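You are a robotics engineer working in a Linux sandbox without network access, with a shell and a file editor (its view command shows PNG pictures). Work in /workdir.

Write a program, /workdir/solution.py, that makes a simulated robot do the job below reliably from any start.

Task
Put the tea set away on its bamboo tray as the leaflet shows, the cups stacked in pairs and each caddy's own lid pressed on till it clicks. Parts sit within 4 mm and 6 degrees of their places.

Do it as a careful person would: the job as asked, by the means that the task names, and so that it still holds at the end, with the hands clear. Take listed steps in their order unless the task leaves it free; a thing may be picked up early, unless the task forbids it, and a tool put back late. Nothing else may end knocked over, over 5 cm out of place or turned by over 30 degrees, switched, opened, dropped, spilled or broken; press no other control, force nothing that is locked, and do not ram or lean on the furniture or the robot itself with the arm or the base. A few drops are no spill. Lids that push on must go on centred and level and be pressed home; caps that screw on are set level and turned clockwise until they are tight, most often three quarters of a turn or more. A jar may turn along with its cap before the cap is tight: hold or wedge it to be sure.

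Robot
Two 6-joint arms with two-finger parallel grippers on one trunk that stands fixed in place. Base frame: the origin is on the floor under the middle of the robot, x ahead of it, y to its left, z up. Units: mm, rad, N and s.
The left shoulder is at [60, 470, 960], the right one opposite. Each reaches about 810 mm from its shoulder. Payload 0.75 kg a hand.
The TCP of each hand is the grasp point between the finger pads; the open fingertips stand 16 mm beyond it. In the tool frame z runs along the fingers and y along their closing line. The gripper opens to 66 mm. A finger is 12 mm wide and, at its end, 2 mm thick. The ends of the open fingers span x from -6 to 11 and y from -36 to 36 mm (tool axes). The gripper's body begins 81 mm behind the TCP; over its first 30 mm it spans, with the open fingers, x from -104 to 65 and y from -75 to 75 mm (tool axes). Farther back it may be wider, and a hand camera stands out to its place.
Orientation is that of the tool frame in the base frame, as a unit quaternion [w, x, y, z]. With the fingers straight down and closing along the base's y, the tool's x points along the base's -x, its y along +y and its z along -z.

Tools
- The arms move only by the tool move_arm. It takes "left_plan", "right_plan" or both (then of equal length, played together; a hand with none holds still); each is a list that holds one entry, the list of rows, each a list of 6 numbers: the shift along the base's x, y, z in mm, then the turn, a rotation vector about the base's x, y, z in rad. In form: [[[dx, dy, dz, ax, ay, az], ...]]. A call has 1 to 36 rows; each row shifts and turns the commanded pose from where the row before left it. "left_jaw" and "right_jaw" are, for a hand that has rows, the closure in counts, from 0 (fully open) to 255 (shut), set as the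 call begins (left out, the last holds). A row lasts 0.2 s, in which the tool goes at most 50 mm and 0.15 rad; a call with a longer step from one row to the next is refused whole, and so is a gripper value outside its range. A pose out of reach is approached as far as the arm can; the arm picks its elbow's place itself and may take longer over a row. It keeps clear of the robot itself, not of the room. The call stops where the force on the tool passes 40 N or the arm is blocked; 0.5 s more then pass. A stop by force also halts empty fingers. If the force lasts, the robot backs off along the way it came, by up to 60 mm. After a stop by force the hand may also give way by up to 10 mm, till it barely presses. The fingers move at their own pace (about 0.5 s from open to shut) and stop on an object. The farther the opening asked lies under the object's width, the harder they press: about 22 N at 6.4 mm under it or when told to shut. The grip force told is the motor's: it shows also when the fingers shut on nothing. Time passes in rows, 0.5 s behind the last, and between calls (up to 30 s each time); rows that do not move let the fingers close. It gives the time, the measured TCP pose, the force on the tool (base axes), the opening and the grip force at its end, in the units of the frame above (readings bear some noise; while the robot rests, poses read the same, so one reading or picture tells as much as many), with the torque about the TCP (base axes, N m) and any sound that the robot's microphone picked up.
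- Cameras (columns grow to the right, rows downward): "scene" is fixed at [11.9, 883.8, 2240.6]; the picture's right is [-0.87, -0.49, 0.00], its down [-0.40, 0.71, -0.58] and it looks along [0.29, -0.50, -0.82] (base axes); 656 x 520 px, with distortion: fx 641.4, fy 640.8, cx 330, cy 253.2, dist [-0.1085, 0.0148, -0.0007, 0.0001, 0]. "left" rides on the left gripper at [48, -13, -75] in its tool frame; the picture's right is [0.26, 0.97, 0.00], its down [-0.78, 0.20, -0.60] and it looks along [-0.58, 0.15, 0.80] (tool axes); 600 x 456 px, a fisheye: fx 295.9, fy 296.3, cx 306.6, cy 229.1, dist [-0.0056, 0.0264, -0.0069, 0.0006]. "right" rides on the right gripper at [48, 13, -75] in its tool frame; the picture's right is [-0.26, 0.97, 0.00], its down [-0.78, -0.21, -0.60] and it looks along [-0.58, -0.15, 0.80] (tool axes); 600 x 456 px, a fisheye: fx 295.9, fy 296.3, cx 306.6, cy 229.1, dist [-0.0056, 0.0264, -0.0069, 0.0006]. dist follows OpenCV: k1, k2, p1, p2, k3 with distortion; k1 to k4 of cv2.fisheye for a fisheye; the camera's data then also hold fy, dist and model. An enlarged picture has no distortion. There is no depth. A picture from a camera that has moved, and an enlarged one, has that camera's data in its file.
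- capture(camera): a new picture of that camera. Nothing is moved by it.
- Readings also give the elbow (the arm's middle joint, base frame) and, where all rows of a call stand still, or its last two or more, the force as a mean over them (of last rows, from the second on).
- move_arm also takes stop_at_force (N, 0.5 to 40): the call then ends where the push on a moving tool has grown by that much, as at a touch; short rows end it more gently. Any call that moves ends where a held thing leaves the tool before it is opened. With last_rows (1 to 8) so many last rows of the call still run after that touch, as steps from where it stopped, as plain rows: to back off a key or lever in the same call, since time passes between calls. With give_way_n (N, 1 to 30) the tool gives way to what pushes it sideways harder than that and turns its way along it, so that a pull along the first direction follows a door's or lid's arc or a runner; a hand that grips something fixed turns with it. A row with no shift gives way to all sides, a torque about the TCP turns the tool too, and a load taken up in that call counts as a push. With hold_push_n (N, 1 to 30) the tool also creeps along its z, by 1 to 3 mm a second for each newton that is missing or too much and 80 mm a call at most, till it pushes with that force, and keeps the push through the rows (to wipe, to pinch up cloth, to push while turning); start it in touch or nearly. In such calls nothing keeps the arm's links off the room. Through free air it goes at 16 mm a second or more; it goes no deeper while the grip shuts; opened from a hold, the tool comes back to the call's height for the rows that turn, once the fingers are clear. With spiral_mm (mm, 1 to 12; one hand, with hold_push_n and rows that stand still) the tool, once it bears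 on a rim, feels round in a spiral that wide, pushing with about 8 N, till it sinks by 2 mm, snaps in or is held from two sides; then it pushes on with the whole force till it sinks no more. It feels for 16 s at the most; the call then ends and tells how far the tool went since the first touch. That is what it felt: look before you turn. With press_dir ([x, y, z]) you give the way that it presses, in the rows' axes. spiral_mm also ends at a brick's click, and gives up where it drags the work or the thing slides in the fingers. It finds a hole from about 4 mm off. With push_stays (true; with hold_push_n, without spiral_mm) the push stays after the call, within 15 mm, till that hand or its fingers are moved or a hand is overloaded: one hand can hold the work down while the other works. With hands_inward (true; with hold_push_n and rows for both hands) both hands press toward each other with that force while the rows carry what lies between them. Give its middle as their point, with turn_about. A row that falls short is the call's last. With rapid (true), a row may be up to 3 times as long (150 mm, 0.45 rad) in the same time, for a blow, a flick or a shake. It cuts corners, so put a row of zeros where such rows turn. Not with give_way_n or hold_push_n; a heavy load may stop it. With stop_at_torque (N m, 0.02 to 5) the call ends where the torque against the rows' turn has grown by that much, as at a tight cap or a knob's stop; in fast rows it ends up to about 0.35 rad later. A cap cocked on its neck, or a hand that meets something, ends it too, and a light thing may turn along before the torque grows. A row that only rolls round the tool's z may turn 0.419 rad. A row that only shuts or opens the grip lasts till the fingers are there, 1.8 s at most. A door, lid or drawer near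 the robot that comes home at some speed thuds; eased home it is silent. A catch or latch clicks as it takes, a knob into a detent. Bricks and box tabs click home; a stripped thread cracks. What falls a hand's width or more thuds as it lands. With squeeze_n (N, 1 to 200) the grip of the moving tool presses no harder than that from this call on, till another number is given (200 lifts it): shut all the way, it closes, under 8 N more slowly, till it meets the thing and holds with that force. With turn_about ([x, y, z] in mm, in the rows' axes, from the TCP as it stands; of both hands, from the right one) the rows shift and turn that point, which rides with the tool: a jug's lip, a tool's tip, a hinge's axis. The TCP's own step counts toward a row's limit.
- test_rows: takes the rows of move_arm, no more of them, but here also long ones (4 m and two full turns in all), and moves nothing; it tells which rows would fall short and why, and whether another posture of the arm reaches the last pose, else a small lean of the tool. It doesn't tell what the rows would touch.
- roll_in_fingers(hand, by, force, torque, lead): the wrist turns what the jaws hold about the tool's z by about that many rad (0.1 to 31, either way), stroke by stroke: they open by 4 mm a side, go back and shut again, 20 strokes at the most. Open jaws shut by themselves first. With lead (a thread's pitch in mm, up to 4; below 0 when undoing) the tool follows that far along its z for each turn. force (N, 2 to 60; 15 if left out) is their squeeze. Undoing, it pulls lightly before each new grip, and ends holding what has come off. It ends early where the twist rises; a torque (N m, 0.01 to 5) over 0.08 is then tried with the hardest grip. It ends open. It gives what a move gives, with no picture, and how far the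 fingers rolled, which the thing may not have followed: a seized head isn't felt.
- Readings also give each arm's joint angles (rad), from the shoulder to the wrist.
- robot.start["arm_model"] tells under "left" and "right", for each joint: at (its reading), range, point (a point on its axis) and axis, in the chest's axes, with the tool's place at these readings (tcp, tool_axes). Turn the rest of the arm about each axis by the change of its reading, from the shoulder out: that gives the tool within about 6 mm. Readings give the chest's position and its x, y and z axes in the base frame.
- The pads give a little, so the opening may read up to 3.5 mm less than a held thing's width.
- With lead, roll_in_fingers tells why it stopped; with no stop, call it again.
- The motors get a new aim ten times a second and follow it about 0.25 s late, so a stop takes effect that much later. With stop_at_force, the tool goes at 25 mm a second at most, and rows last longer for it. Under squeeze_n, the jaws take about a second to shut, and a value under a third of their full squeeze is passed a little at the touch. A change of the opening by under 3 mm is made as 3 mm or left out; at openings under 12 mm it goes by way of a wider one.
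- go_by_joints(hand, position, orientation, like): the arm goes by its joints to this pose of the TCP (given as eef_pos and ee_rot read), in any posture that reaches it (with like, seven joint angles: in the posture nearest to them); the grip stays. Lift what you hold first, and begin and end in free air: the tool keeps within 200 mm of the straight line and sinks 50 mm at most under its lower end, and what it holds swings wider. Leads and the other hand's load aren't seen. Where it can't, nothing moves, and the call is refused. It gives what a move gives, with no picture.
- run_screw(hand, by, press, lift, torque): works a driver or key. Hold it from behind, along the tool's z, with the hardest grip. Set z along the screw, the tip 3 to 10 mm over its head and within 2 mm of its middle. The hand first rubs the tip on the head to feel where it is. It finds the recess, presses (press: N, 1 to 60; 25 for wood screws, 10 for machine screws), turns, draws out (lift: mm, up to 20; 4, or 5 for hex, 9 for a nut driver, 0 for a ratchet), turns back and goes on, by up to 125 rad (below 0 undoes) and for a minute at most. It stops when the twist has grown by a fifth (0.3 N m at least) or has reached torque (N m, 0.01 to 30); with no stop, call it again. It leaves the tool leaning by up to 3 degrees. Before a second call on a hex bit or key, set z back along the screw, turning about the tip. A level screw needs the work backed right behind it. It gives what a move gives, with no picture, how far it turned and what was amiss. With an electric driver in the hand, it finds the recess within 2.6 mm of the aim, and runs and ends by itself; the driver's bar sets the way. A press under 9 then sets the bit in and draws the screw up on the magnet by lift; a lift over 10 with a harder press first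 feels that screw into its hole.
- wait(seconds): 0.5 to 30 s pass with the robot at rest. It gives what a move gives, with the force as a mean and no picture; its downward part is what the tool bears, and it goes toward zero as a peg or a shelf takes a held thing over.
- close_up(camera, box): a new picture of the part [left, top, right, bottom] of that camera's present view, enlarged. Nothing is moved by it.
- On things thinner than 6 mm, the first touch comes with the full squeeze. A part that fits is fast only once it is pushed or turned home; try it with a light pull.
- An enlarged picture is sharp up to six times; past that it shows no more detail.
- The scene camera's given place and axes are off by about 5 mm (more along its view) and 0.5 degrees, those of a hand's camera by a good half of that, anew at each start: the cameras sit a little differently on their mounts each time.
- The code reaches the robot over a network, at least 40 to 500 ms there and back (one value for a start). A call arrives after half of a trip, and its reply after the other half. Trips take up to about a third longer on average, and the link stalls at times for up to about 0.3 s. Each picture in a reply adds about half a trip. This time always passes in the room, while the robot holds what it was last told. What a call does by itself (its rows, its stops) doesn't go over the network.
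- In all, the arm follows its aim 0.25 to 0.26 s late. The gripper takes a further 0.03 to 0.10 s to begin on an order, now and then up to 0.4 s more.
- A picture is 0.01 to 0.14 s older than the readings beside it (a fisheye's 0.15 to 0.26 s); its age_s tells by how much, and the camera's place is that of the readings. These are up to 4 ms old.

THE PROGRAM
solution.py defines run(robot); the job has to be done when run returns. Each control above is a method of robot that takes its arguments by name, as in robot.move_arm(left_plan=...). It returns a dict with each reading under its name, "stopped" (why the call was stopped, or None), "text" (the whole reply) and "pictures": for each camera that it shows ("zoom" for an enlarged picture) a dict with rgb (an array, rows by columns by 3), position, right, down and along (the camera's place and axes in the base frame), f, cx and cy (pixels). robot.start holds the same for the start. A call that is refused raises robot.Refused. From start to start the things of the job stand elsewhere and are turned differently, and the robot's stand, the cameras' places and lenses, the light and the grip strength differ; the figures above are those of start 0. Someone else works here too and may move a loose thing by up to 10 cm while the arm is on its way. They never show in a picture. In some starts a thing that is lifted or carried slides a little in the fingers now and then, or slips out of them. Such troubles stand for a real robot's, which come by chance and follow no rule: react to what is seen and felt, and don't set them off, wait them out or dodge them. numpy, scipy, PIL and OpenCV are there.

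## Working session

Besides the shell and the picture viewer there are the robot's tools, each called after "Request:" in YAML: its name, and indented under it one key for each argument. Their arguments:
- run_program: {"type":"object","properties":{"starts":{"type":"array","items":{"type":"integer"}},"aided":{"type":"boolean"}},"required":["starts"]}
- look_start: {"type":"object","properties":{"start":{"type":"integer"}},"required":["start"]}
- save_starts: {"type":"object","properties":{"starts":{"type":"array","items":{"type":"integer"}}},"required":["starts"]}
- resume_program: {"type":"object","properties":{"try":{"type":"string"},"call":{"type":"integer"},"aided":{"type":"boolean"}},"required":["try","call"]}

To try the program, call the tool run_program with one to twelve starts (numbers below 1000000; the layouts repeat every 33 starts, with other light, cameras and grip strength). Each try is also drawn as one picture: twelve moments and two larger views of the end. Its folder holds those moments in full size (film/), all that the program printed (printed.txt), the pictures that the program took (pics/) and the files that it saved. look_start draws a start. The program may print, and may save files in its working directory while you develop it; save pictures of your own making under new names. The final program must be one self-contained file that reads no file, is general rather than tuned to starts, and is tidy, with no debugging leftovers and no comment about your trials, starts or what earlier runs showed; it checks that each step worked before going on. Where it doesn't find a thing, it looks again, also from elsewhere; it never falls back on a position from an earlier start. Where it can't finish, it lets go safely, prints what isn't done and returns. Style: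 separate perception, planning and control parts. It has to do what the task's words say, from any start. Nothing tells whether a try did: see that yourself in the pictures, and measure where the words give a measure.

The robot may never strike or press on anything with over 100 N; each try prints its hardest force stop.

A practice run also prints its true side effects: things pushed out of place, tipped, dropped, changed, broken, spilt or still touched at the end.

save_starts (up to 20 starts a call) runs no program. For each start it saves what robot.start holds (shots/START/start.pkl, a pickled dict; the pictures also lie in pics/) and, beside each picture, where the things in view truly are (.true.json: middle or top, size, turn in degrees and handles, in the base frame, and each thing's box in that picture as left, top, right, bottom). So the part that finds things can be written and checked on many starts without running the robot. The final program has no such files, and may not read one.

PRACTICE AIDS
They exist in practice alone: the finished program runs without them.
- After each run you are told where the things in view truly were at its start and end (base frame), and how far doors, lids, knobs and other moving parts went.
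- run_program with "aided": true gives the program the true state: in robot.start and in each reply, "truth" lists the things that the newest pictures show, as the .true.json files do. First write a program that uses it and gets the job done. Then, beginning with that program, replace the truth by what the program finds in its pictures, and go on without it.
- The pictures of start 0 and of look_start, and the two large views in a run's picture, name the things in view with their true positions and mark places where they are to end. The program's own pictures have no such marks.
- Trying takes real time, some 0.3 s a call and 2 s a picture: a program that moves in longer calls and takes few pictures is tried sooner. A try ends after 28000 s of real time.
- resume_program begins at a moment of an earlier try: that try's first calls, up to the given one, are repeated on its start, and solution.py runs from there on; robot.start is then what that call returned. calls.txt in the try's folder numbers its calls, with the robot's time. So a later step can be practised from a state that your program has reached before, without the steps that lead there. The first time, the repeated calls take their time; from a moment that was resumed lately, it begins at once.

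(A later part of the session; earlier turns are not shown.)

View /workdir/view/a.png

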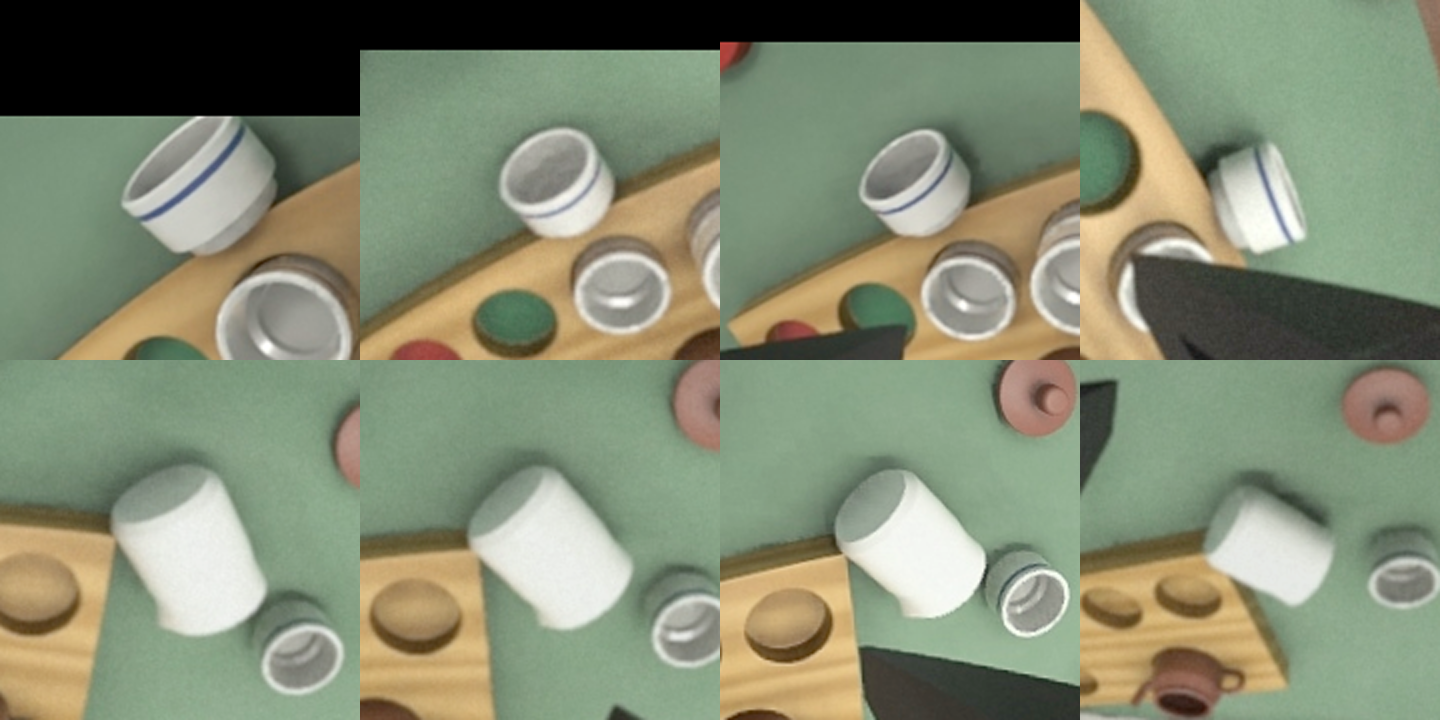

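```bash
cd /workdir && wc -l src/*.py && cat src/00_head.py src/10_shapes.py
```

```text
   107 src/00_head.py
   261 src/10_shapes.py
   111 src/15_kin.py
   265 src/20_vision.py
    99 src/25_find.py
   120 src/26_parts.py
    58 src/27_clutter.py
    22 src/28_obstacles.py
   126 src/29_world.py
    65 src/30_plan.py
   195 src/32_grasp.py
    35 src/34_route.py
   151 src/40_control.py
   434 src/50_task.py
  2049 total
"""Puts the tea set away on its bamboo tray in the order of the leaflet.

Units are mm, rad, N and s. A pose is a 4 x 4 matrix. The file has four parts:
shapes, perception, planning and control.
"""
import copy
import functools
import itertools
from dataclasses import dataclass, field

import cv2
import numpy as np
from scipy import ndimage
from scipy.spatial import ConvexHull
from scipy.spatial.transform import Rotation

TABLE_Z = 740.0
DEG = np.pi / 180
UP = np.array([0.0, 0.0, 1.0])


# ---------------------------------------------------------------- geometry

def unit(v):
    v = np.asarray(v, float)
    return v / np.maximum(np.linalg.norm(v, axis=-1, keepdims=True), 1e-12)


def wrap(angle):
    return (angle + np.pi) % (2 * np.pi) - np.pi


def rotation(vector):
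    return Rotation.from_rotvec(vector).as_matrix()


def rotation_vector(matrix):
    return Rotation.from_matrix(matrix).as_rotvec()


def make_pose(position=(0, 0, 0), axes=None):
    pose = np.tile(np.eye(4), (*np.shape(position)[:-1], 1, 1))
    pose[..., :3, 3] = position
    if axes is not None:
        pose[..., :3, :3] = axes
    return pose


def upright(x, y, z, yaw=0.0):
    return make_pose((x, y, z), rotation(UP * yaw))


def inverse(pose):
    return make_pose(-pose[:3, :3].T @ pose[:3, 3], pose[:3, :3].T)


def apply(pose, points):
    """The points moved by a pose, or by each of an array of poses."""
    shift = pose[:3, 3] if pose.ndim == 2 else pose[..., None, :3, 3]
    return np.asarray(points, float) @ np.swapaxes(pose[..., :3, :3], -1, -2) + shift


def nudged(pose, step):
    """The pose shifted by step[:3] and turned about its own origin by step[3:]."""
    return make_pose(pose[:3, 3] + step[:3], rotation(step[3:]) @ pose[:3, :3])


def lifted(pose, height):
    return make_pose(UP * height) @ pose


def difference(pose, other):
    """The step that nudges other onto pose."""
    return np.r_[pose[:3, 3] - other[:3, 3], rotation_vector(pose[:3, :3] @ other[:3, :3].T)]


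def carried(lever):
    """The matrix that turns a pose step into the step of a pose carried along at this lever."""
    matrix = np.eye(6)
    matrix[:3, 3:] = np.cross(np.eye(3), lever).T
    return matrix


def turn_between(a, b):
    """The smallest rotation that takes direction a to direction b."""
    axis = np.cross(a, b)
    return rotation(unit(axis) * np.arctan2(np.linalg.norm(axis), np.dot(a, b)))


def yaw_of(pose):
    return np.arctan2(pose[1, 0] - pose[0, 1], pose[0, 0] + pose[1, 1])


def tilt_of(pose):
    return np.arccos(np.clip(pose[2, 2], -1, 1))


def levelled(pose, z=TABLE_Z):
    """The pose set upright at this height."""
    return upright(*pose[:2, 3], z, yaw_of(pose))


def spread(shift, turn):
    """A covariance of pose steps from the standard deviations of shift and turn."""
    return np.diag(np.r_[np.broadcast_to(shift, 3), np.broadcast_to(turn, 3)] ** 2)


# ------------------------------------------------------------------ shapes
# A solid can trace rays and list the curves that may show as edges. Colours
# are as seen beside cloth of the colour CLOTH; SHINY has no colour of its own.

CLOTH = (92, 117, 91)
SHINY = (np.nan,) * 3


def sampled_lines(starts, ends, step):
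    points, tangents = [np.zeros((0, 3))], [np.zeros((0, 3))]
    for a, b in zip(starts, ends):
        count = max(1, round(np.linalg.norm(b - a) / step))
        points.append(a + (b - a) * ((np.arange(count) + 0.5) / count)[:, None])
        tangents.append(np.tile(unit(b - a), (count, 1)))
    return np.vstack(points), np.vstack(tangents)


class Turned:
    """A solid of revolution from rows of radius, height and the colour of the face that follows."""

    def __init__(self, rows):
        self.profile = np.array([row[:2] for row in rows], float)
        self.colours = np.array([row[2] for row in rows[:-1]], float)

    def trace(self, eye, rays):
        (r0, z0), (dr, dz) = self.profile[:-1].T, np.diff(self.profile, axis=0).T
        k0, k1 = dz * r0 + (eye[2] - z0) * dr, rays[:, 2:] * dr
        a = dz ** 2 * (rays[:, :1] ** 2 + rays[:, 1:2] ** 2) - k1 ** 2
        b = dz ** 2 * (rays[:, :2] @ eye[:2])[:, None] - k0 * k1
        c = dz ** 2 * (eye[:2] @ eye[:2]) - k0 ** 2
        with np.errstate(invalid="ignore", divide="ignore"):
            root = np.where(dz == 0, 0.0, np.sqrt(b * b - a * c))
            depth = np.stack([(-b - root) / a, (-b + root) / a])
            r = np.hypot(eye[0] + depth * rays[:, :1], eye[1] + depth * rays[:, 1:2])
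            z = eye[2] + depth * rays[:, 2:]
            along = ((r - r0) * dr + (z - z0) * dz) / (dr ** 2 + dz ** 2)
            off = np.abs((r - r0) * dz - (z - z0) * dr)
            depth = np.where((depth > 0) & (along >= 0) & (along <= 1) & (off < 0.05), depth, np.inf).min(0)
        face = depth.argmin(1)
        return depth.min(1), face, self.colours[face]

    def curves(self, eye, step):
        points, tangents = [], []
        for r, z in self.profile[self.profile[:, 0] > 0]:
            angle = np.linspace(0, 2 * np.pi, max(6, round(2 * np.pi * r / step)), endpoint=False)
            points.append(np.c_[r * np.cos(angle), r * np.sin(angle), np.full_like(angle, z)])
            tangents.append(np.c_[-np.sin(angle), np.cos(angle), np.zeros_like(angle)])
        starts, ends = [], []
        for (r0, z0), (r1, z1) in zip(self.profile[:-1], self.profile[1:]):
            if z1 > z0:
                cosine = (r0 - (r1 - r0) * (z0 - eye[2]) / (z1 - z0)) / max(np.hypot(*eye[:2]), 1e-6)
                for side in (1, -1) if abs(cosine) < 1 else ():
                    angle = np.arctan2(eye[1], eye[0]) + side * np.arccos(cosine)
                    starts.append(np.array([r0 * np.cos(angle), r0 * np.sin(angle), z0]))
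                    ends.append(np.array([r1 * np.cos(angle), r1 * np.sin(angle), z1]))
        line_points, line_tangents = sampled_lines(starts, ends, step)
        return np.vstack(points + [line_points]), np.vstack(tangents + [line_tangents])


class Block:
    """The convex hull of some corners; faces that look up have the first colour."""

    def __init__(self, corners, top, side):
        corners = np.array(corners, float)
        hull = ConvexHull(corners)
        self.planes, face = np.unique(hull.equations.round(4), axis=0, return_inverse=True)
        self.colours = np.where(self.planes[:, 2:3] > 0.9, top, side).astype(float)
        creases = {tuple(sorted(np.delete(hull.simplices[i], k))) for i in range(len(face)) for k in range(3)
                   if face[i] != face[hull.neighbors[i, k]]}
        self.creases = corners[np.array(sorted(creases))]

    def trace(self, eye, rays):
        slope = rays @ self.planes[:, :3].T
        depth = -(self.planes[:, :3] @ eye + self.planes[:, 3]) / np.where(slope == 0, 1e-12, slope)
        entry = np.where(slope < 0, depth, -np.inf)
        first, face = entry.max(1), entry.argmax(1)
        hit = (first > 0) & (first < np.where(slope >= 0, depth, np.inf).min(1))
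        return np.where(hit, first, np.inf), face, self.colours[face]

    def curves(self, eye, step):
        return sampled_lines(self.creases[:, 0], self.creases[:, 1], step)


class Board(Block):
    """A block with round recesses in its top, each given as (x, y, Turned)."""

    def __init__(self, corners, top, side, recesses):
        super().__init__(corners, top, side)
        self.recesses = [(np.array([x, y, 0.0]), solid) for x, y, solid in recesses]

    def trace(self, eye, rays):
        depth, face, colour = super().trace(eye, rays)
        on_top = np.isfinite(depth) & (self.planes[face, 2] > 0.9)
        spot = eye + rays * np.where(on_top, depth, 0)[:, None]
        for centre, solid in self.recesses:
            inside = on_top & (np.hypot(*(spot - centre)[:, :2].T) < solid.profile[-1, 0] - 0.01)
            if inside.any():
                depth[inside], inner, colour[inside] = solid.trace(eye - centre, rays[inside])
                face[inside] = inner + len(self.planes)
        return depth, face, colour

    def curves(self, eye, step):
        found = [super().curves(eye, step)]
        for centre, solid in self.recesses:
            points, tangents = solid.curves(eye - centre, step)
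            found.append((points + centre, tangents))
        return np.vstack([f[0] for f in found]), np.vstack([f[1] for f in found])


def box_corners(xs, ys, zs):
    return list(itertools.product(xs, ys, zs))


def tube(path, radius, colour, end):
    """Cylinders along a path of (x, z) points, each with its pose; the face at the path's end has its own colour."""
    path = np.array([(x, 0, z) for x, z in path], float)
    solids = []
    for a, b in zip(path[:-1], path[1:]):
        length, cap = np.linalg.norm(b - a) + 0.5, end if (b == path[-1]).all() else colour
        rows = [(0, -0.5, colour), (radius, -0.5, colour), (radius, length, cap), (0, length, None)]
        solids.append((Turned(rows), make_pose(a, turn_between(UP, unit(b - a)))))
    return solids


@dataclass(eq=False)
class Shape:
    """Solids with their poses; the origin is the middle of the underside."""
    solids: list
    radius: float
    height: float
    rim: tuple = ()         # the height and the radii of the circles by which it is found
    grip: tuple = ()        # how far down the fingers reach on it, its width there and their opening beforehand
    posts: list = None      # upright cylinders that hold all of it, each as x, radius and top
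    reach: float = 0.0      # how far it extends from its axis with whatever stands out
    lip: float = 0.0        # how far the rim is drawn out along x
    directed: bool = False  # whether its turn about the axis shows

    def __post_init__(self):
        self.reach = self.reach or self.radius
        self.posts = [(0, self.radius, self.height)] if self.posts is None else self.posts

    def drawn_out(self, points):
        angle = np.arctan2(points[:, 1], points[:, 0])
        rise = np.clip((points[:, 2] - self.height + 12) / 12, 0, 1)
        bulge = self.lip * rise ** 2 * np.exp(-(angle / LIP_WIDTH) ** 2)
        return points + bulge[:, None] * np.c_[np.cos(angle), np.sin(angle), np.zeros_like(angle)]


def turned_shape(rows, extra=(), **more):
    solid = Turned(rows)
    return Shape([(solid, np.eye(4)), *extra], *solid.profile.max(0), **more)


CLAY, CLAY_TOP, CLAY_INSIDE = (68, 49, 38), (116, 80, 68), (34, 15, 10)
CHINA, CHINA_TOP, CHINA_INSIDE = (104, 112, 102), (188, 193, 182), (105, 107, 99)
BAMBOO, BAMBOO_SIDE, BAMBOO_FLOOR = (179, 142, 83), (72, 55, 26), (140, 105, 58)
LACQUER = {"green": ((26, 55, 32), (45, 96, 63)), "red": ((80, 29, 19), (150, 47, 41))}
LIP_WIDTH = 0.31

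POT = turned_shape(
    [(0, 0, CLAY), (27, 0, CLAY), (29.1, 2.5, CLAY), (29.1, 35, CLAY), (27.1, 41, CLAY), (24.4, 45, CLAY),
     (24.4, 50, CLAY_TOP), (21.2, 50, CLAY_INSIDE), (21.2, 4, CLAY_INSIDE), (0, 4, None)],
    tube([(-26, 41.3), (-42.3, 41.3), (-46.8, 38.7), (-48.7, 32.5), (-46.8, 26.3), (-42.3, 23.7), (-28, 23.7)], 2.9, CLAY, CLAY)
    + tube([(28, 27), (41.8, 36), (46.6, 46)], 3.9, CLAY, CLAY_TOP),
    rim=(50, 21.2, 24.4), grip=(23, 58, 66), reach=53, directed=True,
    posts=[(0, 29, 42), (0, 25, 50), (-34, 5, 45), (-41, 5, 45), (-48, 5, 43), (33, 6, 38), (40, 5, 46), (46, 5, 52)])
PITCHER = turned_shape(
    [(0, 0, CHINA), (24.5, 0, CHINA), (27, 3, CHINA), (27, 48, CHINA), (26, 55, CHINA), (26.7, 62, CHINA_TOP),
     (24.6, 62, CHINA_INSIDE), (24, 4, CHINA_INSIDE), (0, 4, None)], rim=(62, 24.6, 26.7), grip=(36, 54, 66), posts=[(0, 27, 62), (24, 9, 62)], reach=33, lip=5, directed=True)
INFUSER = turned_shape(
    [(0, 0, SHINY), (17, 0, SHINY), (20.2, 4, SHINY), (20.2, 31.3, SHINY), (24, 31.3, SHINY), (24, 39, SHINY),
     (17.4, 39, SHINY), (17.4, 2.5, SHINY), (0, 2.5, None)], rim=(39, 17.4, 24), grip=(31.5, 48, 62))
POT_LID = turned_shape(
    [(0, 0, CLAY), (16.2, 0, CLAY), (16.2, 7, CLAY), (24, 7, CLAY), (24, 9.5, CLAY_TOP), (5, 13, CLAY),
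     (5, 16, CLAY), (8, 17, CLAY), (8, 25, CLAY), (7, 26, CLAY), (0, 26, None)], rim=(9, 24), grip=(14.5, 16, 34), posts=[(0, 24, 11), (0, 8, 26)])
CUP = turned_shape(
    [(0, 0, CHINA_INSIDE), (17.5, 0, CHINA_INSIDE), (18.8, 2, CHINA_INSIDE), (18.8, 8, CHINA_INSIDE), (23, 9, CHINA),
     (23, 24.8, (35, 50, 70)), (23, 27.8, CHINA), (23, 32, CHINA_TOP), (20, 32, CHINA_INSIDE),
     (20, 10, CHINA_INSIDE), (0, 4, None)], rim=(32, 20, 23), grip=(19, 46, 60))
CADDY = {name: turned_shape(
    [(0, 0, side), (21, 0, side), (22, 1, side), (22, 49.7, top), (18.5, 49.7, SHINY), (18.5, 61.8, SHINY),
     (17.4, 61.8, SHINY), (17.4, 2, SHINY), (0, 2, None)], rim=(62, 18), grip=(34, 44, 58)) for name, (side, top) in LACQUER.items()}
CADDY_LID = {name: turned_shape(
    [(0, 13, side), (19.5, 13, side), (19.5, 0, side), (22.1, 0, side), (22.1, 14.7, np.mean([side, top], 0)),
     (21.1, 16.2, top), (0, 16.2, None)], rim=(15, 22), grip=(4, 44.6, 58)) for name, (side, top) in LACQUER.items()}

STRANGER = Shape([], 45, 70)    # stands for something unknown

TRAY_TOP, RECESS_FLOOR = 26.0, 10.0
RECESSES = {"pot": (-55.1, 38.1, 30.3), "pitcher": (65.1, 38, 28.3), "outer cup": (-90.9, -44.1, 24.3),
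            "inner cup": (-27.9, -44.1, 24.3), "green caddy": (33.1, -44.1, 23.3), "red caddy": (93.3, -44.1, 23.3)}
FELT = {"green caddy": (40, 100, 66), "red caddy": (130, 40, 42)}


@dataclass
class Seat:
    """Where the leaflet puts a part: in its recess, or on another part."""
    shape: Shape
    base: str = None            # the part that it stands on
    rise: float = RECESS_FLOOR  # the height of its underside over that of the base or the tray
    depth: float = TRAY_TOP - RECESS_FLOOR  # how far it sinks in
    yaw: float = 0.0
    pressed: bool = False


STEPS = [{"pot": Seat(POT), "pitcher": Seat(PITCHER, yaw=np.pi)},
         {"infuser": Seat(INFUSER, "pot", 19.5, 30.5)},
         {"pot lid": Seat(POT_LID, "infuser", 33.5, 6)},
         {f"{place} cup": Seat(CUP, depth=8) for place in ("outer", "inner")},
         {f"{place} top cup": Seat(CUP, f"{place} cup", 24, 8) for place in ("outer", "inner")},
         {f"{name} caddy": Seat(CADDY[name]) for name in LACQUER},
         {f"{name} lid": Seat(CADDY_LID[name], f"{name} caddy", 50, 12, pressed=True) for name in LACQUER}]
SEATS = {name: seat for step in STEPS for name, seat in step.items()}
PARTS = {name: seat.shape for name, seat in SEATS.items()}


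def recess(name):
    x, y, r = RECESSES[name]
    return x, y, Turned([(0, RECESS_FLOOR, FELT.get(name, BAMBOO_FLOOR)), (r, RECESS_FLOOR, BAMBOO_SIDE),
                         (r, TRAY_TOP - 1, BAMBOO), (r + 1, TRAY_TOP, None)])


TRAY_HALF = np.array([127.15, 82.05])
TRAY = Shape([(Board(box_corners(*np.outer(TRAY_HALF, (-1, 1)), (0, TRAY_TOP)), BAMBOO, BAMBOO_SIDE,
                     [recess(name) for name in RECESSES]), np.eye(4))], 152, TRAY_TOP, posts=[], directed=True)

# Cross-sections of a finger: z in the tool frame, its span in x, and its span in y beyond half the opening.
FINGER_SECTIONS = [(16, -2.5, 8.5, 0, 1.5), (0, -8, 12.5, 1.3, 7.5), (-16, -13, 17, 3, 15),
                   (-36, -20, 23, 4.5, 24), (-44, -23, 29, 5, 26), (-58, -26, 30, 6, 27), (-77, -18, 22, 8, 27)]
PINCH = np.array([3.0, 0.0, 10.0])      # the point between the fingertips, in the tool frame, that a part's axis meets
FINGERTIP = np.array([8.0, 0.0, 16.0])  # the corner of the shut fingers that touches first
DARK = (35, 35, 35)
FINGER = {side: Shape([(Block([(x, side * y, z) for z, x0, x1, y0, y1 in FINGER_SECTIONS
                               for x in (x0, x1) for y in (y0, y1)], DARK, DARK), np.eye(4))], 100, 0)
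          for side in (1, -1)}


@dataclass(eq=False)
class Body:
    shape: Shape
    pose: np.ndarray
    name: str = ""

    @property
    def position(self):
        return self.pose[:3, 3]

    def at(self, pose):
        return Body(self.shape, pose, self.name)


def top_of(body):
    """The height of the body's highest point, however it is tilted."""
    rising = body.pose[2, 2]
    return body.position[2] + max(rising, 0) * body.shape.height + np.sqrt(max(1 - rising ** 2, 0)) * body.shape.radius


def finger_bodies(tool, opening):
    return [Body(FINGER[side], tool @ make_pose((0, side * opening / 2, 0)), "finger") for side in (1, -1)]
```

```bash
cd /workdir && cat src/15_kin.py src/20_vision.py
```

```text
# -------------------------------------------------------------------- arms
# Joints are counted the same way on both arms: waist, shoulder, elbow, forearm roll, wrist pitch, wrist roll.

HANDS = ("left", "right")
SHOULDER = {"left": np.array([60.0, 470.0, 960.0]), "right": np.array([60.0, -470.0, 960.0])}
UPPER_ARM, UPPER_ARM_BEND, FOREARM, WRIST = 305.8, 0.196, 300.0, 199.7


def about(axis, angle):
    """Rotations about the axis with this index, by one angle or an array of them."""
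    first, second = (axis + 1) % 3, (axis + 2) % 3
    matrix = np.zeros((*np.shape(angle), 3, 3))
    matrix[..., axis, axis] = 1
    matrix[..., first, first] = matrix[..., second, second] = np.cos(angle)
    matrix[..., second, first], matrix[..., first, second] = np.sin(angle), -np.sin(angle)
    return matrix


def about_y(angle):
    return about(1, angle)


def about_z(angle):
    return about(2, angle)


def hand_axes(heading, lean):
    """Tool axes with a level closing line and the fingers leaning from straight down toward the heading."""
    return about_z(heading) @ about_y(np.pi - lean)


def arm_chain(hand, q):
    """The tool pose, and a point on each joint's axis with that axis."""
    waist = about_z(q[0])
    elbow = SHOULDER[hand] + UPPER_ARM * (waist @ about_y(q[1] + UPPER_ARM_BEND))[:, 2]
    forearm = waist @ about_y(q[1] + q[2]) @ about_z(q[3])
    wrist = elbow + FOREARM * forearm[:, 2]
    axes = forearm @ about_y(q[4]) @ about_z(q[5])
    points = np.array([SHOULDER[hand], SHOULDER[hand], elbow, wrist, wrist, wrist])
    directions = np.array([UP, waist[:, 1], waist[:, 1], forearm[:, 2], forearm[:, 1], axes[:, 2]])
    return make_pose(wrist + WRIST * axes[:, 2], axes), points, directions


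def tool_at(hand, q):
    return arm_chain(hand, q)[0]


def joint_motions(hand, q, point):
    """The pose step at a point on the tool for a unit turn of each joint: 6 by 6."""
    _, points, directions = arm_chain(hand, q)
    return np.c_[np.cross(directions, point - points), directions].T


def droop(hand, q):
    """How far the arm's weight draws each joint from its command."""
    tool, points, directions = arm_chain(hand, q)
    weights = np.array([points[2], points[3], points[3] + 100 * tool[:3, 2] + 22 * tool[:3, 0]])
    levers = np.einsum("jwi,ji->jw", np.cross(weights - points[:, None], -UP), directions)
    return (levers * [[0, 0, 0], [60, 18, 0], [0, 3, 17], [0, 0, 12], [0, 0, 77], [0, 0, 0]]).sum(1) * 1e-6


def joints_for(hand, tool):
    """Joints, elbow up, that give a tool pose or an array of them; out of reach they stretch toward it."""
    x, y, z = np.moveaxis(tool[..., :3, 3] - WRIST * tool[..., :3, 2] - SHOULDER[hand], -1, 0)
    span = np.minimum(np.sqrt(x * x + y * y + z * z), UPPER_ARM + FOREARM - 1e-3)
    at_shoulder = np.arccos(np.clip((UPPER_ARM ** 2 + span ** 2 - FOREARM ** 2) / (2 * UPPER_ARM * span), -1, 1))
    at_elbow = np.arccos(np.clip((span ** 2 - UPPER_ARM ** 2 - FOREARM ** 2) / (2 * UPPER_ARM * FOREARM), -1, 1))
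    waist, shoulder = np.arctan2(y, x), np.arctan2(np.hypot(x, y), z) - at_shoulder - UPPER_ARM_BEND
    elbow = at_elbow + UPPER_ARM_BEND
    rest = about_y(-shoulder - elbow) @ about_z(-waist) @ tool[..., :3, :3]
    return np.stack([waist, shoulder, elbow, np.arctan2(rest[..., 1, 2], rest[..., 0, 2]),
                     np.arccos(np.clip(rest[..., 2, 2], -1, 1)), np.arctan2(rest[..., 2, 1], -rest[..., 2, 0])], -1)


class ArmModel:
    """How an arm truly stands at given joint readings.

    Its values are the joints' offsets, the shift and tilt of its stand, and those of the camera on its mount.
    """
    SPREAD = np.repeat([0.05, 0.05, 6.0, 0.007, 3.5, 0.006], 3)

    def __init__(self, hand, mount):
        self.hand, self.told_mount = hand, mount
        self.set(np.zeros(18))

    def set(self, values):
        self.values, self.offsets = values, values[:6]
        self.stand = nudged(make_pose(SHOULDER[self.hand]), values[6:12]) @ make_pose(-SHOULDER[self.hand])
        self.mount = nudged(self.told_mount, values[12:])

    def tool(self, q):
        return self.stand @ tool_at(self.hand, q + self.offsets)

    def camera(self, q):
        return self.tool(q) @ self.mount

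    def joints(self, tool):
        return joints_for(self.hand, inverse(self.stand) @ tool) - self.offsets

    def leeway(self, tool):
        """By how much the joints keep clear of their stops, of full stretch and of a straight wrist; negative if not."""
        q = self.joints(tool)
        low = [-2.0, -1.5, UPPER_ARM_BEND + max(0.22, 0.2 - self.offsets[2]), -1.7, 0.14, -2.85]
        return (np.minimum(q - low, [2.0, 1.205, 2.8, 1.7, 2.1, 2.85] - q) * [1, 1.5, 0.5, 1, 0.5, 1]).min(-1)

    def camera_gradient(self, q):
        """How the camera's pose changes with the values: 6 by 18."""
        tool = self.tool(q)
        eye = apply(tool, self.mount[:3, 3])
        return np.hstack([joint_motions(self.hand, q + self.offsets, eye), carried(eye - SHOULDER[self.hand]),
                          np.kron(np.eye(2), tool[:3, :3])])
# -------------------------------------------------------------- perception

def sample(image, pixels):
    """Bilinear samples at an array of pixel positions."""
    flat = pixels.reshape(-1, 2).astype(np.float32)
    padded = np.vstack([flat, np.zeros((1024 - len(flat) % 1024, 2), np.float32)]).reshape(-1, 1024, 2)
    values = cv2.remap(image, padded, None, cv2.INTER_LINEAR, borderMode=cv2.BORDER_REPLICATE)
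    return values.reshape(-1, *image.shape[2:])[:len(flat)].reshape(*pixels.shape[:-1], *image.shape[2:])


def balance(rgb):
    """The gains that set a picture's brightness and colour cast so that the cloth has the colour CLOTH."""
    colours = cv2.GaussianBlur(np.float32(rgb), (0, 0), 1.5)[::4, ::4].reshape(-1, 3)
    red, green, blue = colours.T
    cloth = (green > 45) & (green > 1.1 * red) & (green > 1.08 * blue) & (green < 1.6 * red)
    return np.float32(CLOTH / np.median(colours[cloth], axis=0) if cloth.sum() > 300 else 1)


class Picture:
    """A picture of a hand's fisheye camera, with the arm's joints and the grip's opening when it was taken."""

    def __init__(self, data, model, q, opening):
        self.rgb, self.gains = data["rgb"], balance(data["rgb"])
        self.size = np.array(self.rgb.shape[1::-1])
        self.focal = np.array([data["f"], data["fy"]])
        self.centre = np.array([data["cx"], data["cy"]])
        self.distortion = [*data["dist"][::-1], 1]
        self.model, self.q, self.opening = model, q, opening
        self.place()

    def place(self, pose=None):
        """Puts the camera at a pose, or else where the arm's model has it."""
        self.pose = self.model.camera(self.q) if pose is None else pose
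        self.eye = self.pose[:3, 3]
        self.tool = self.pose @ inverse(self.model.mount)
        self.fingers = finger_bodies(self.tool, self.opening)

    @functools.lru_cache(maxsize=8)
    def blurred(self, sigma):
        return cv2.GaussianBlur(self.rgb * self.gains, (0, 0), sigma)

    def _radius(self, angle):
        return angle * np.polyval(self.distortion, angle ** 2)

    def project(self, points):
        local = (points - self.eye) @ self.pose[:3, :3]
        off_axis = np.maximum(np.hypot(local[..., 0], local[..., 1]), 1e-9)
        scale = self._radius(np.minimum(np.arctan2(off_axis, local[..., 2]), 1.6)) / off_axis
        return local[..., :2] * scale[..., None] * self.focal + self.centre

    def rays(self, pixels):
        plane = (pixels - self.centre) / self.focal
        angles = np.linspace(0, 1.4, 700)
        angle = np.interp(np.linalg.norm(plane, axis=-1), self._radius(angles), angles)[..., None]
        return np.concatenate([unit(plane) * np.sin(angle), np.cos(angle)], -1) @ self.pose[:3, :3].T

    def shows(self, pixels):
        u, v = pixels[..., 0], pixels[..., 1]
        return ((u > 4) & (u < self.size[0] - 5) & (v > 4) & (v < 0.88 * self.size[1])
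                & (np.hypot(u - self.centre[0], v - self.centre[1]) < 1.04 * self.focal[0]))

    def gradient(self, points):
        """How the pixels of points change with their position: points by 2 by 3."""
        return np.stack([(self.project(points + d) - self.project(points - d)) / 0.1 for d in np.eye(3) * 0.05], -1)

    def pixels_per_mm(self, point):
        return self.focal[0] / np.linalg.norm(point - self.eye)

    def look_at(self, points, behind=(), sigma=0.7):
        """The colours at points, and whether they are in view past the fingers and the bodies given."""
        coarse = np.mgrid[:self.size[1]:4, :self.size[0]:4][::-1].transpose(1, 2, 0)
        owner = trace([*self.fingers, *behind], self.eye, self.rays(coarse).reshape(-1, 3))[1]
        covered = cv2.dilate(np.float32(owner >= 0).reshape(coarse.shape[:2]), np.ones((3, 3)))
        pixels = self.project(points)
        return sample(self.blurred(sigma), pixels), self.shows(pixels) & (sample(covered, pixels / 4) < 0.3)


def trace(bodies, eye, rays):
    """Depth, body index, face and colour that the rays meet; the cloth has the index -1."""
    depth, owner, face = np.full(len(rays), np.inf), np.full(len(rays), -1), np.zeros(len(rays), int)
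    colour = np.tile(np.array(CLOTH, float), (len(rays), 1))
    for index, body in enumerate(bodies):
        half = body.shape.height / 2
        middle = apply(body.pose, UP * half) - eye
        near = np.flatnonzero(middle @ middle - (rays @ middle) ** 2 < (body.shape.reach + 1) ** 2 + half ** 2)
        for number, (solid, pose) in enumerate(body.shape.solids if len(near) else ()):
            pose = body.pose @ pose
            d, f, c = solid.trace(apply(inverse(pose), eye), rays[near] @ pose[:3, :3])
            closer = d < depth[near]
            hit = near[closer]
            depth[hit], owner[hit], face[hit], colour[hit] = d[closer], index, f[closer] + 100 * number, c[closer]
    return depth, owner, face, colour


@dataclass
class Edges:
    """Points on edges that should show, with the edges' directions and the colour step across each."""
    points: np.ndarray
    tangents: np.ndarray
    contrast: np.ndarray

    def __len__(self):
        return len(self.points)

    def __getitem__(self, which):
        return Edges(self.points[which], self.tangents[which], self.contrast[which])

    def moved(self, motion):
        return Edges(apply(motion, self.points), self.tangents @ motion[:3, :3].T, self.contrast)

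    def in_picture(self, picture):
        """Their pixels and normals."""
        pixels = picture.project(self.points)
        along = unit(picture.project(self.points + 0.05 * self.tangents) - pixels)
        return pixels, along[:, ::-1] * [1, -1]

    def response(self, steps):
        """Colour steps (points by any by 3) measured against the expected ones, in grey levels."""
        signed = np.einsum("n...c,nc->n...", steps, unit(np.nan_to_num(self.contrast)))
        shiny = np.isnan(self.contrast[:, 0])
        signed[shiny] = np.linalg.norm(steps[shiny], axis=-1) - 5
        return signed

    def strength(self):
        """The response at which an edge counts as clearly there."""
        return np.clip(0.25 * np.nan_to_num(np.linalg.norm(self.contrast, axis=1), nan=90), 9, 25)


def joined(many):
    return Edges(*(np.vstack([getattr(edges, name) for edges in many]) for name in ("points", "tangents", "contrast")))


def body_edges(picture, body, others, spacing):
    step = max(0.8, spacing / picture.pixels_per_mm(body.position))
    found = []
    for solid, pose in body.shape.solids:
        points, tangents = solid.curves(apply(inverse(body.pose @ pose), picture.eye), step)
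        found.append(Edges(points, tangents, np.zeros_like(points)).moved(body.pose @ pose))
    edges = joined(found)
    edges = edges[picture.shows(picture.project(edges.points))]
    if not len(edges):
        return edges
    pixels, normals = edges.in_picture(picture)
    offsets = np.array([-2.5, -0.15, 0.15, 2.5])[:, None, None]
    rays = picture.rays(pixels + offsets * normals).reshape(-1, 3)
    traced = trace([body, *picture.fingers, *others], picture.eye, rays)
    depth, owner, face, colour = (t.reshape(4, len(edges), *t.shape[1:]) for t in traced)
    distance = np.linalg.norm(edges.points - picture.eye, axis=1)
    on_body = ((owner[1:3] == 0) & (np.abs(depth[1:3] - distance) < 4)).any(0)
    edges.contrast = colour[2] - colour[1]
    faint = ((owner[1] == owner[2]) & (face[1] == face[2])) | (np.linalg.norm(edges.contrast, axis=1) < 20)
    on_finger = (owner == 1) | (owner == 2)
    edges.contrast[on_finger[1:3].any(0)] = np.nan
    edges = edges[on_body & ~faint & ~(on_finger & (depth < distance)).any(0)]
    if body.shape.lip:
        own = edges.moved(inverse(body.pose))
        points = body.shape.drawn_out(own.points)
        tangents = unit(body.shape.drawn_out(own.points + 0.05 * own.tangents) - points)
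        edges = Edges(points, tangents, own.contrast).moved(body.pose)
    return edges


def visible_edges(picture, bodies, others, spacing=4.0):
    return joined([body_edges(picture, body, [b for b in [*bodies, *others] if b is not body], spacing)
                   for body in bodies])


def edge_scores(picture, edges, pixels, normals, sigma):
    """Per edge point and trial, how well an edge shows there: -1 to 1. Pixels are points by trials by 2."""
    image, across = picture.blurred(sigma), 1.2 * max(sigma, 1.0) * normals[:, None]
    response = edges.response(sample(image, pixels + across) - sample(image, pixels - across))
    return np.tanh(response / (edges.strength()[:, None] * max(1.0, sigma ** 0.5))) * picture.shows(pixels)


def pose_gradient(picture, points, origin):
    """How the pixels of points change with a step of the pose that carries them: points by 2 by 6."""
    shift = picture.gradient(points)
    return np.concatenate([shift, np.cross((points - origin)[:, None], shift)], -1)


def search(picture, edges, origin, covariance, trials=1200):
    """A few different pose steps about origin that lay the edges well on the picture's, from coarse to fine."""
    random = np.random.default_rng(1)
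    edges = edges[random.permutation(len(edges))[:160]]
    pixels, normals = edges.in_picture(picture)
    root = np.linalg.cholesky(covariance + 1e-12 * np.eye(6))
    motion = pose_gradient(picture, edges.points, origin) @ root
    gains, modes = np.linalg.eigh(np.einsum("nia,nib->ab", motion, motion) / len(motion))
    gains = np.sqrt(np.maximum(gains, 1e-12))
    best, width = np.zeros((1, 6)), np.ones(6)
    for sigma in (5.0, 3.0, 1.8, 1.0):
        if sigma > 1.0 and sigma > 0.4 * gains.max():
            continue
        steps = best[random.integers(len(best), size=trials)] + (random.normal(size=(trials, 6)) * width) @ modes.T
        steps[:len(best)] = best
        moved = pixels[:, None] + (motion @ steps.T).transpose(0, 2, 1)
        score = edge_scores(picture, edges, moved, normals, sigma).mean(0) - 0.004 * (steps ** 2).sum(1)
        best = []
        for _ in range(12):
            best.append(steps[score.argmax()])
            score[np.linalg.norm((steps - best[-1]) @ modes * gains, axis=1) < 0.9 * sigma] -= 2
        best, width = np.array(best), np.minimum(0.7 * sigma / gains, 0.6)
    return best[:4] @ root.T


def nearest_edges(picture, edges, pixels, normals, window):
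    """For each point the offset along its normal to the likeliest edge, and how clear that is (0 to 1)."""
    offsets = np.arange(-window - 1.5, window + 1.51, 0.5)
    colours = sample(picture.blurred(0.7), pixels[:, None] + offsets[:, None] * normals[:, None])
    response, offsets = edges.response(colours[:, 4:] - colours[:, :-4]), offsets[2:-2]
    left, middle, right = response[:, :-2], response[:, 1:-1], response[:, 2:]
    clear = np.where((middle >= left) & (middle > right), np.maximum(middle, 0) / edges.strength()[:, None], 0)
    pick = (np.sqrt(clear) * np.exp(-0.7 * (offsets[1:-1] / window) ** 2)).argmax(1)
    row = np.arange(len(pick))
    left, middle, right, clear = left[row, pick], middle[row, pick], right[row, pick], clear[row, pick]
    fine = 0.25 * (left - right) / np.minimum(left - 2 * middle + right, -1e-6)
    return offsets[1:-1][pick] + np.clip(fine, -0.25, 0.25), np.clip(2 * clear - 0.7, 0, 1)


@dataclass
class Fit:
    pose: np.ndarray
    covariance: np.ndarray
    support: float = 0.0    # the share of the expected edge points that were found
    count: int = 0          # how many were expected


EDGE_NOISE = 1.2


def refine(picture, outline, pose, prior, belief, windows):
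    """Draws an outline, given in its own frame, onto the nearest edges within ever narrower windows."""
    for window in windows:
        edges = outline.moved(pose)
        pixels, normals = edges.in_picture(picture)
        miss, clear = nearest_edges(picture, edges, pixels, normals, window)
        rows = np.einsum("ni,nij->nj", normals, pose_gradient(picture, edges.points, pose[:3, 3]))
        step, pull = np.zeros(6), belief @ difference(prior, pose)
        for scale in np.array([0.6, 0.4, 0.3, 0.3]) * window:
            trust = clear / (1 + ((miss - rows @ step) / scale) ** 2) ** 2 / EDGE_NOISE ** 2
            information = belief + (rows.T * trust) @ rows
            step = np.linalg.solve(information, pull + rows.T @ (trust * miss))
        pose = nudged(pose, step)
    return Fit(pose, np.linalg.inv(information), np.mean((np.abs(miss - rows @ step) < 1.1) * clear), len(edges))


def fit_pose(picture, bodies, others, covariance, wide=True):
    """Fits the pose of the first body to the picture's edges; the rest of the bodies move along with it."""
    prior, belief = bodies[0].pose, np.linalg.inv(covariance + spread(0.01, 0.001))

    def worth(fit):
        step = difference(fit.pose, prior)
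        return fit.support - 0.003 * step @ belief @ step

    fit = Fit(prior, covariance)
    for windows in ((4, 3, 2), (3, 2, 2)) if wide else ((4, 3), (2, 2)):
        moved = [body.at(fit.pose @ inverse(prior) @ body.pose) for body in bodies]
        edges, starts = visible_edges(picture, moved, others), [fit.pose]
        if len(edges) < 12:
            return Fit(prior, covariance)
        if wide and not fit.count:
            starts += [nudged(prior, step) for step in search(picture, edges, prior[:3, 3], covariance)]
        outline = edges.moved(inverse(fit.pose))
        fit = max((refine(picture, outline, start, prior, belief, windows) for start in starts), key=worth)
    return fit
```

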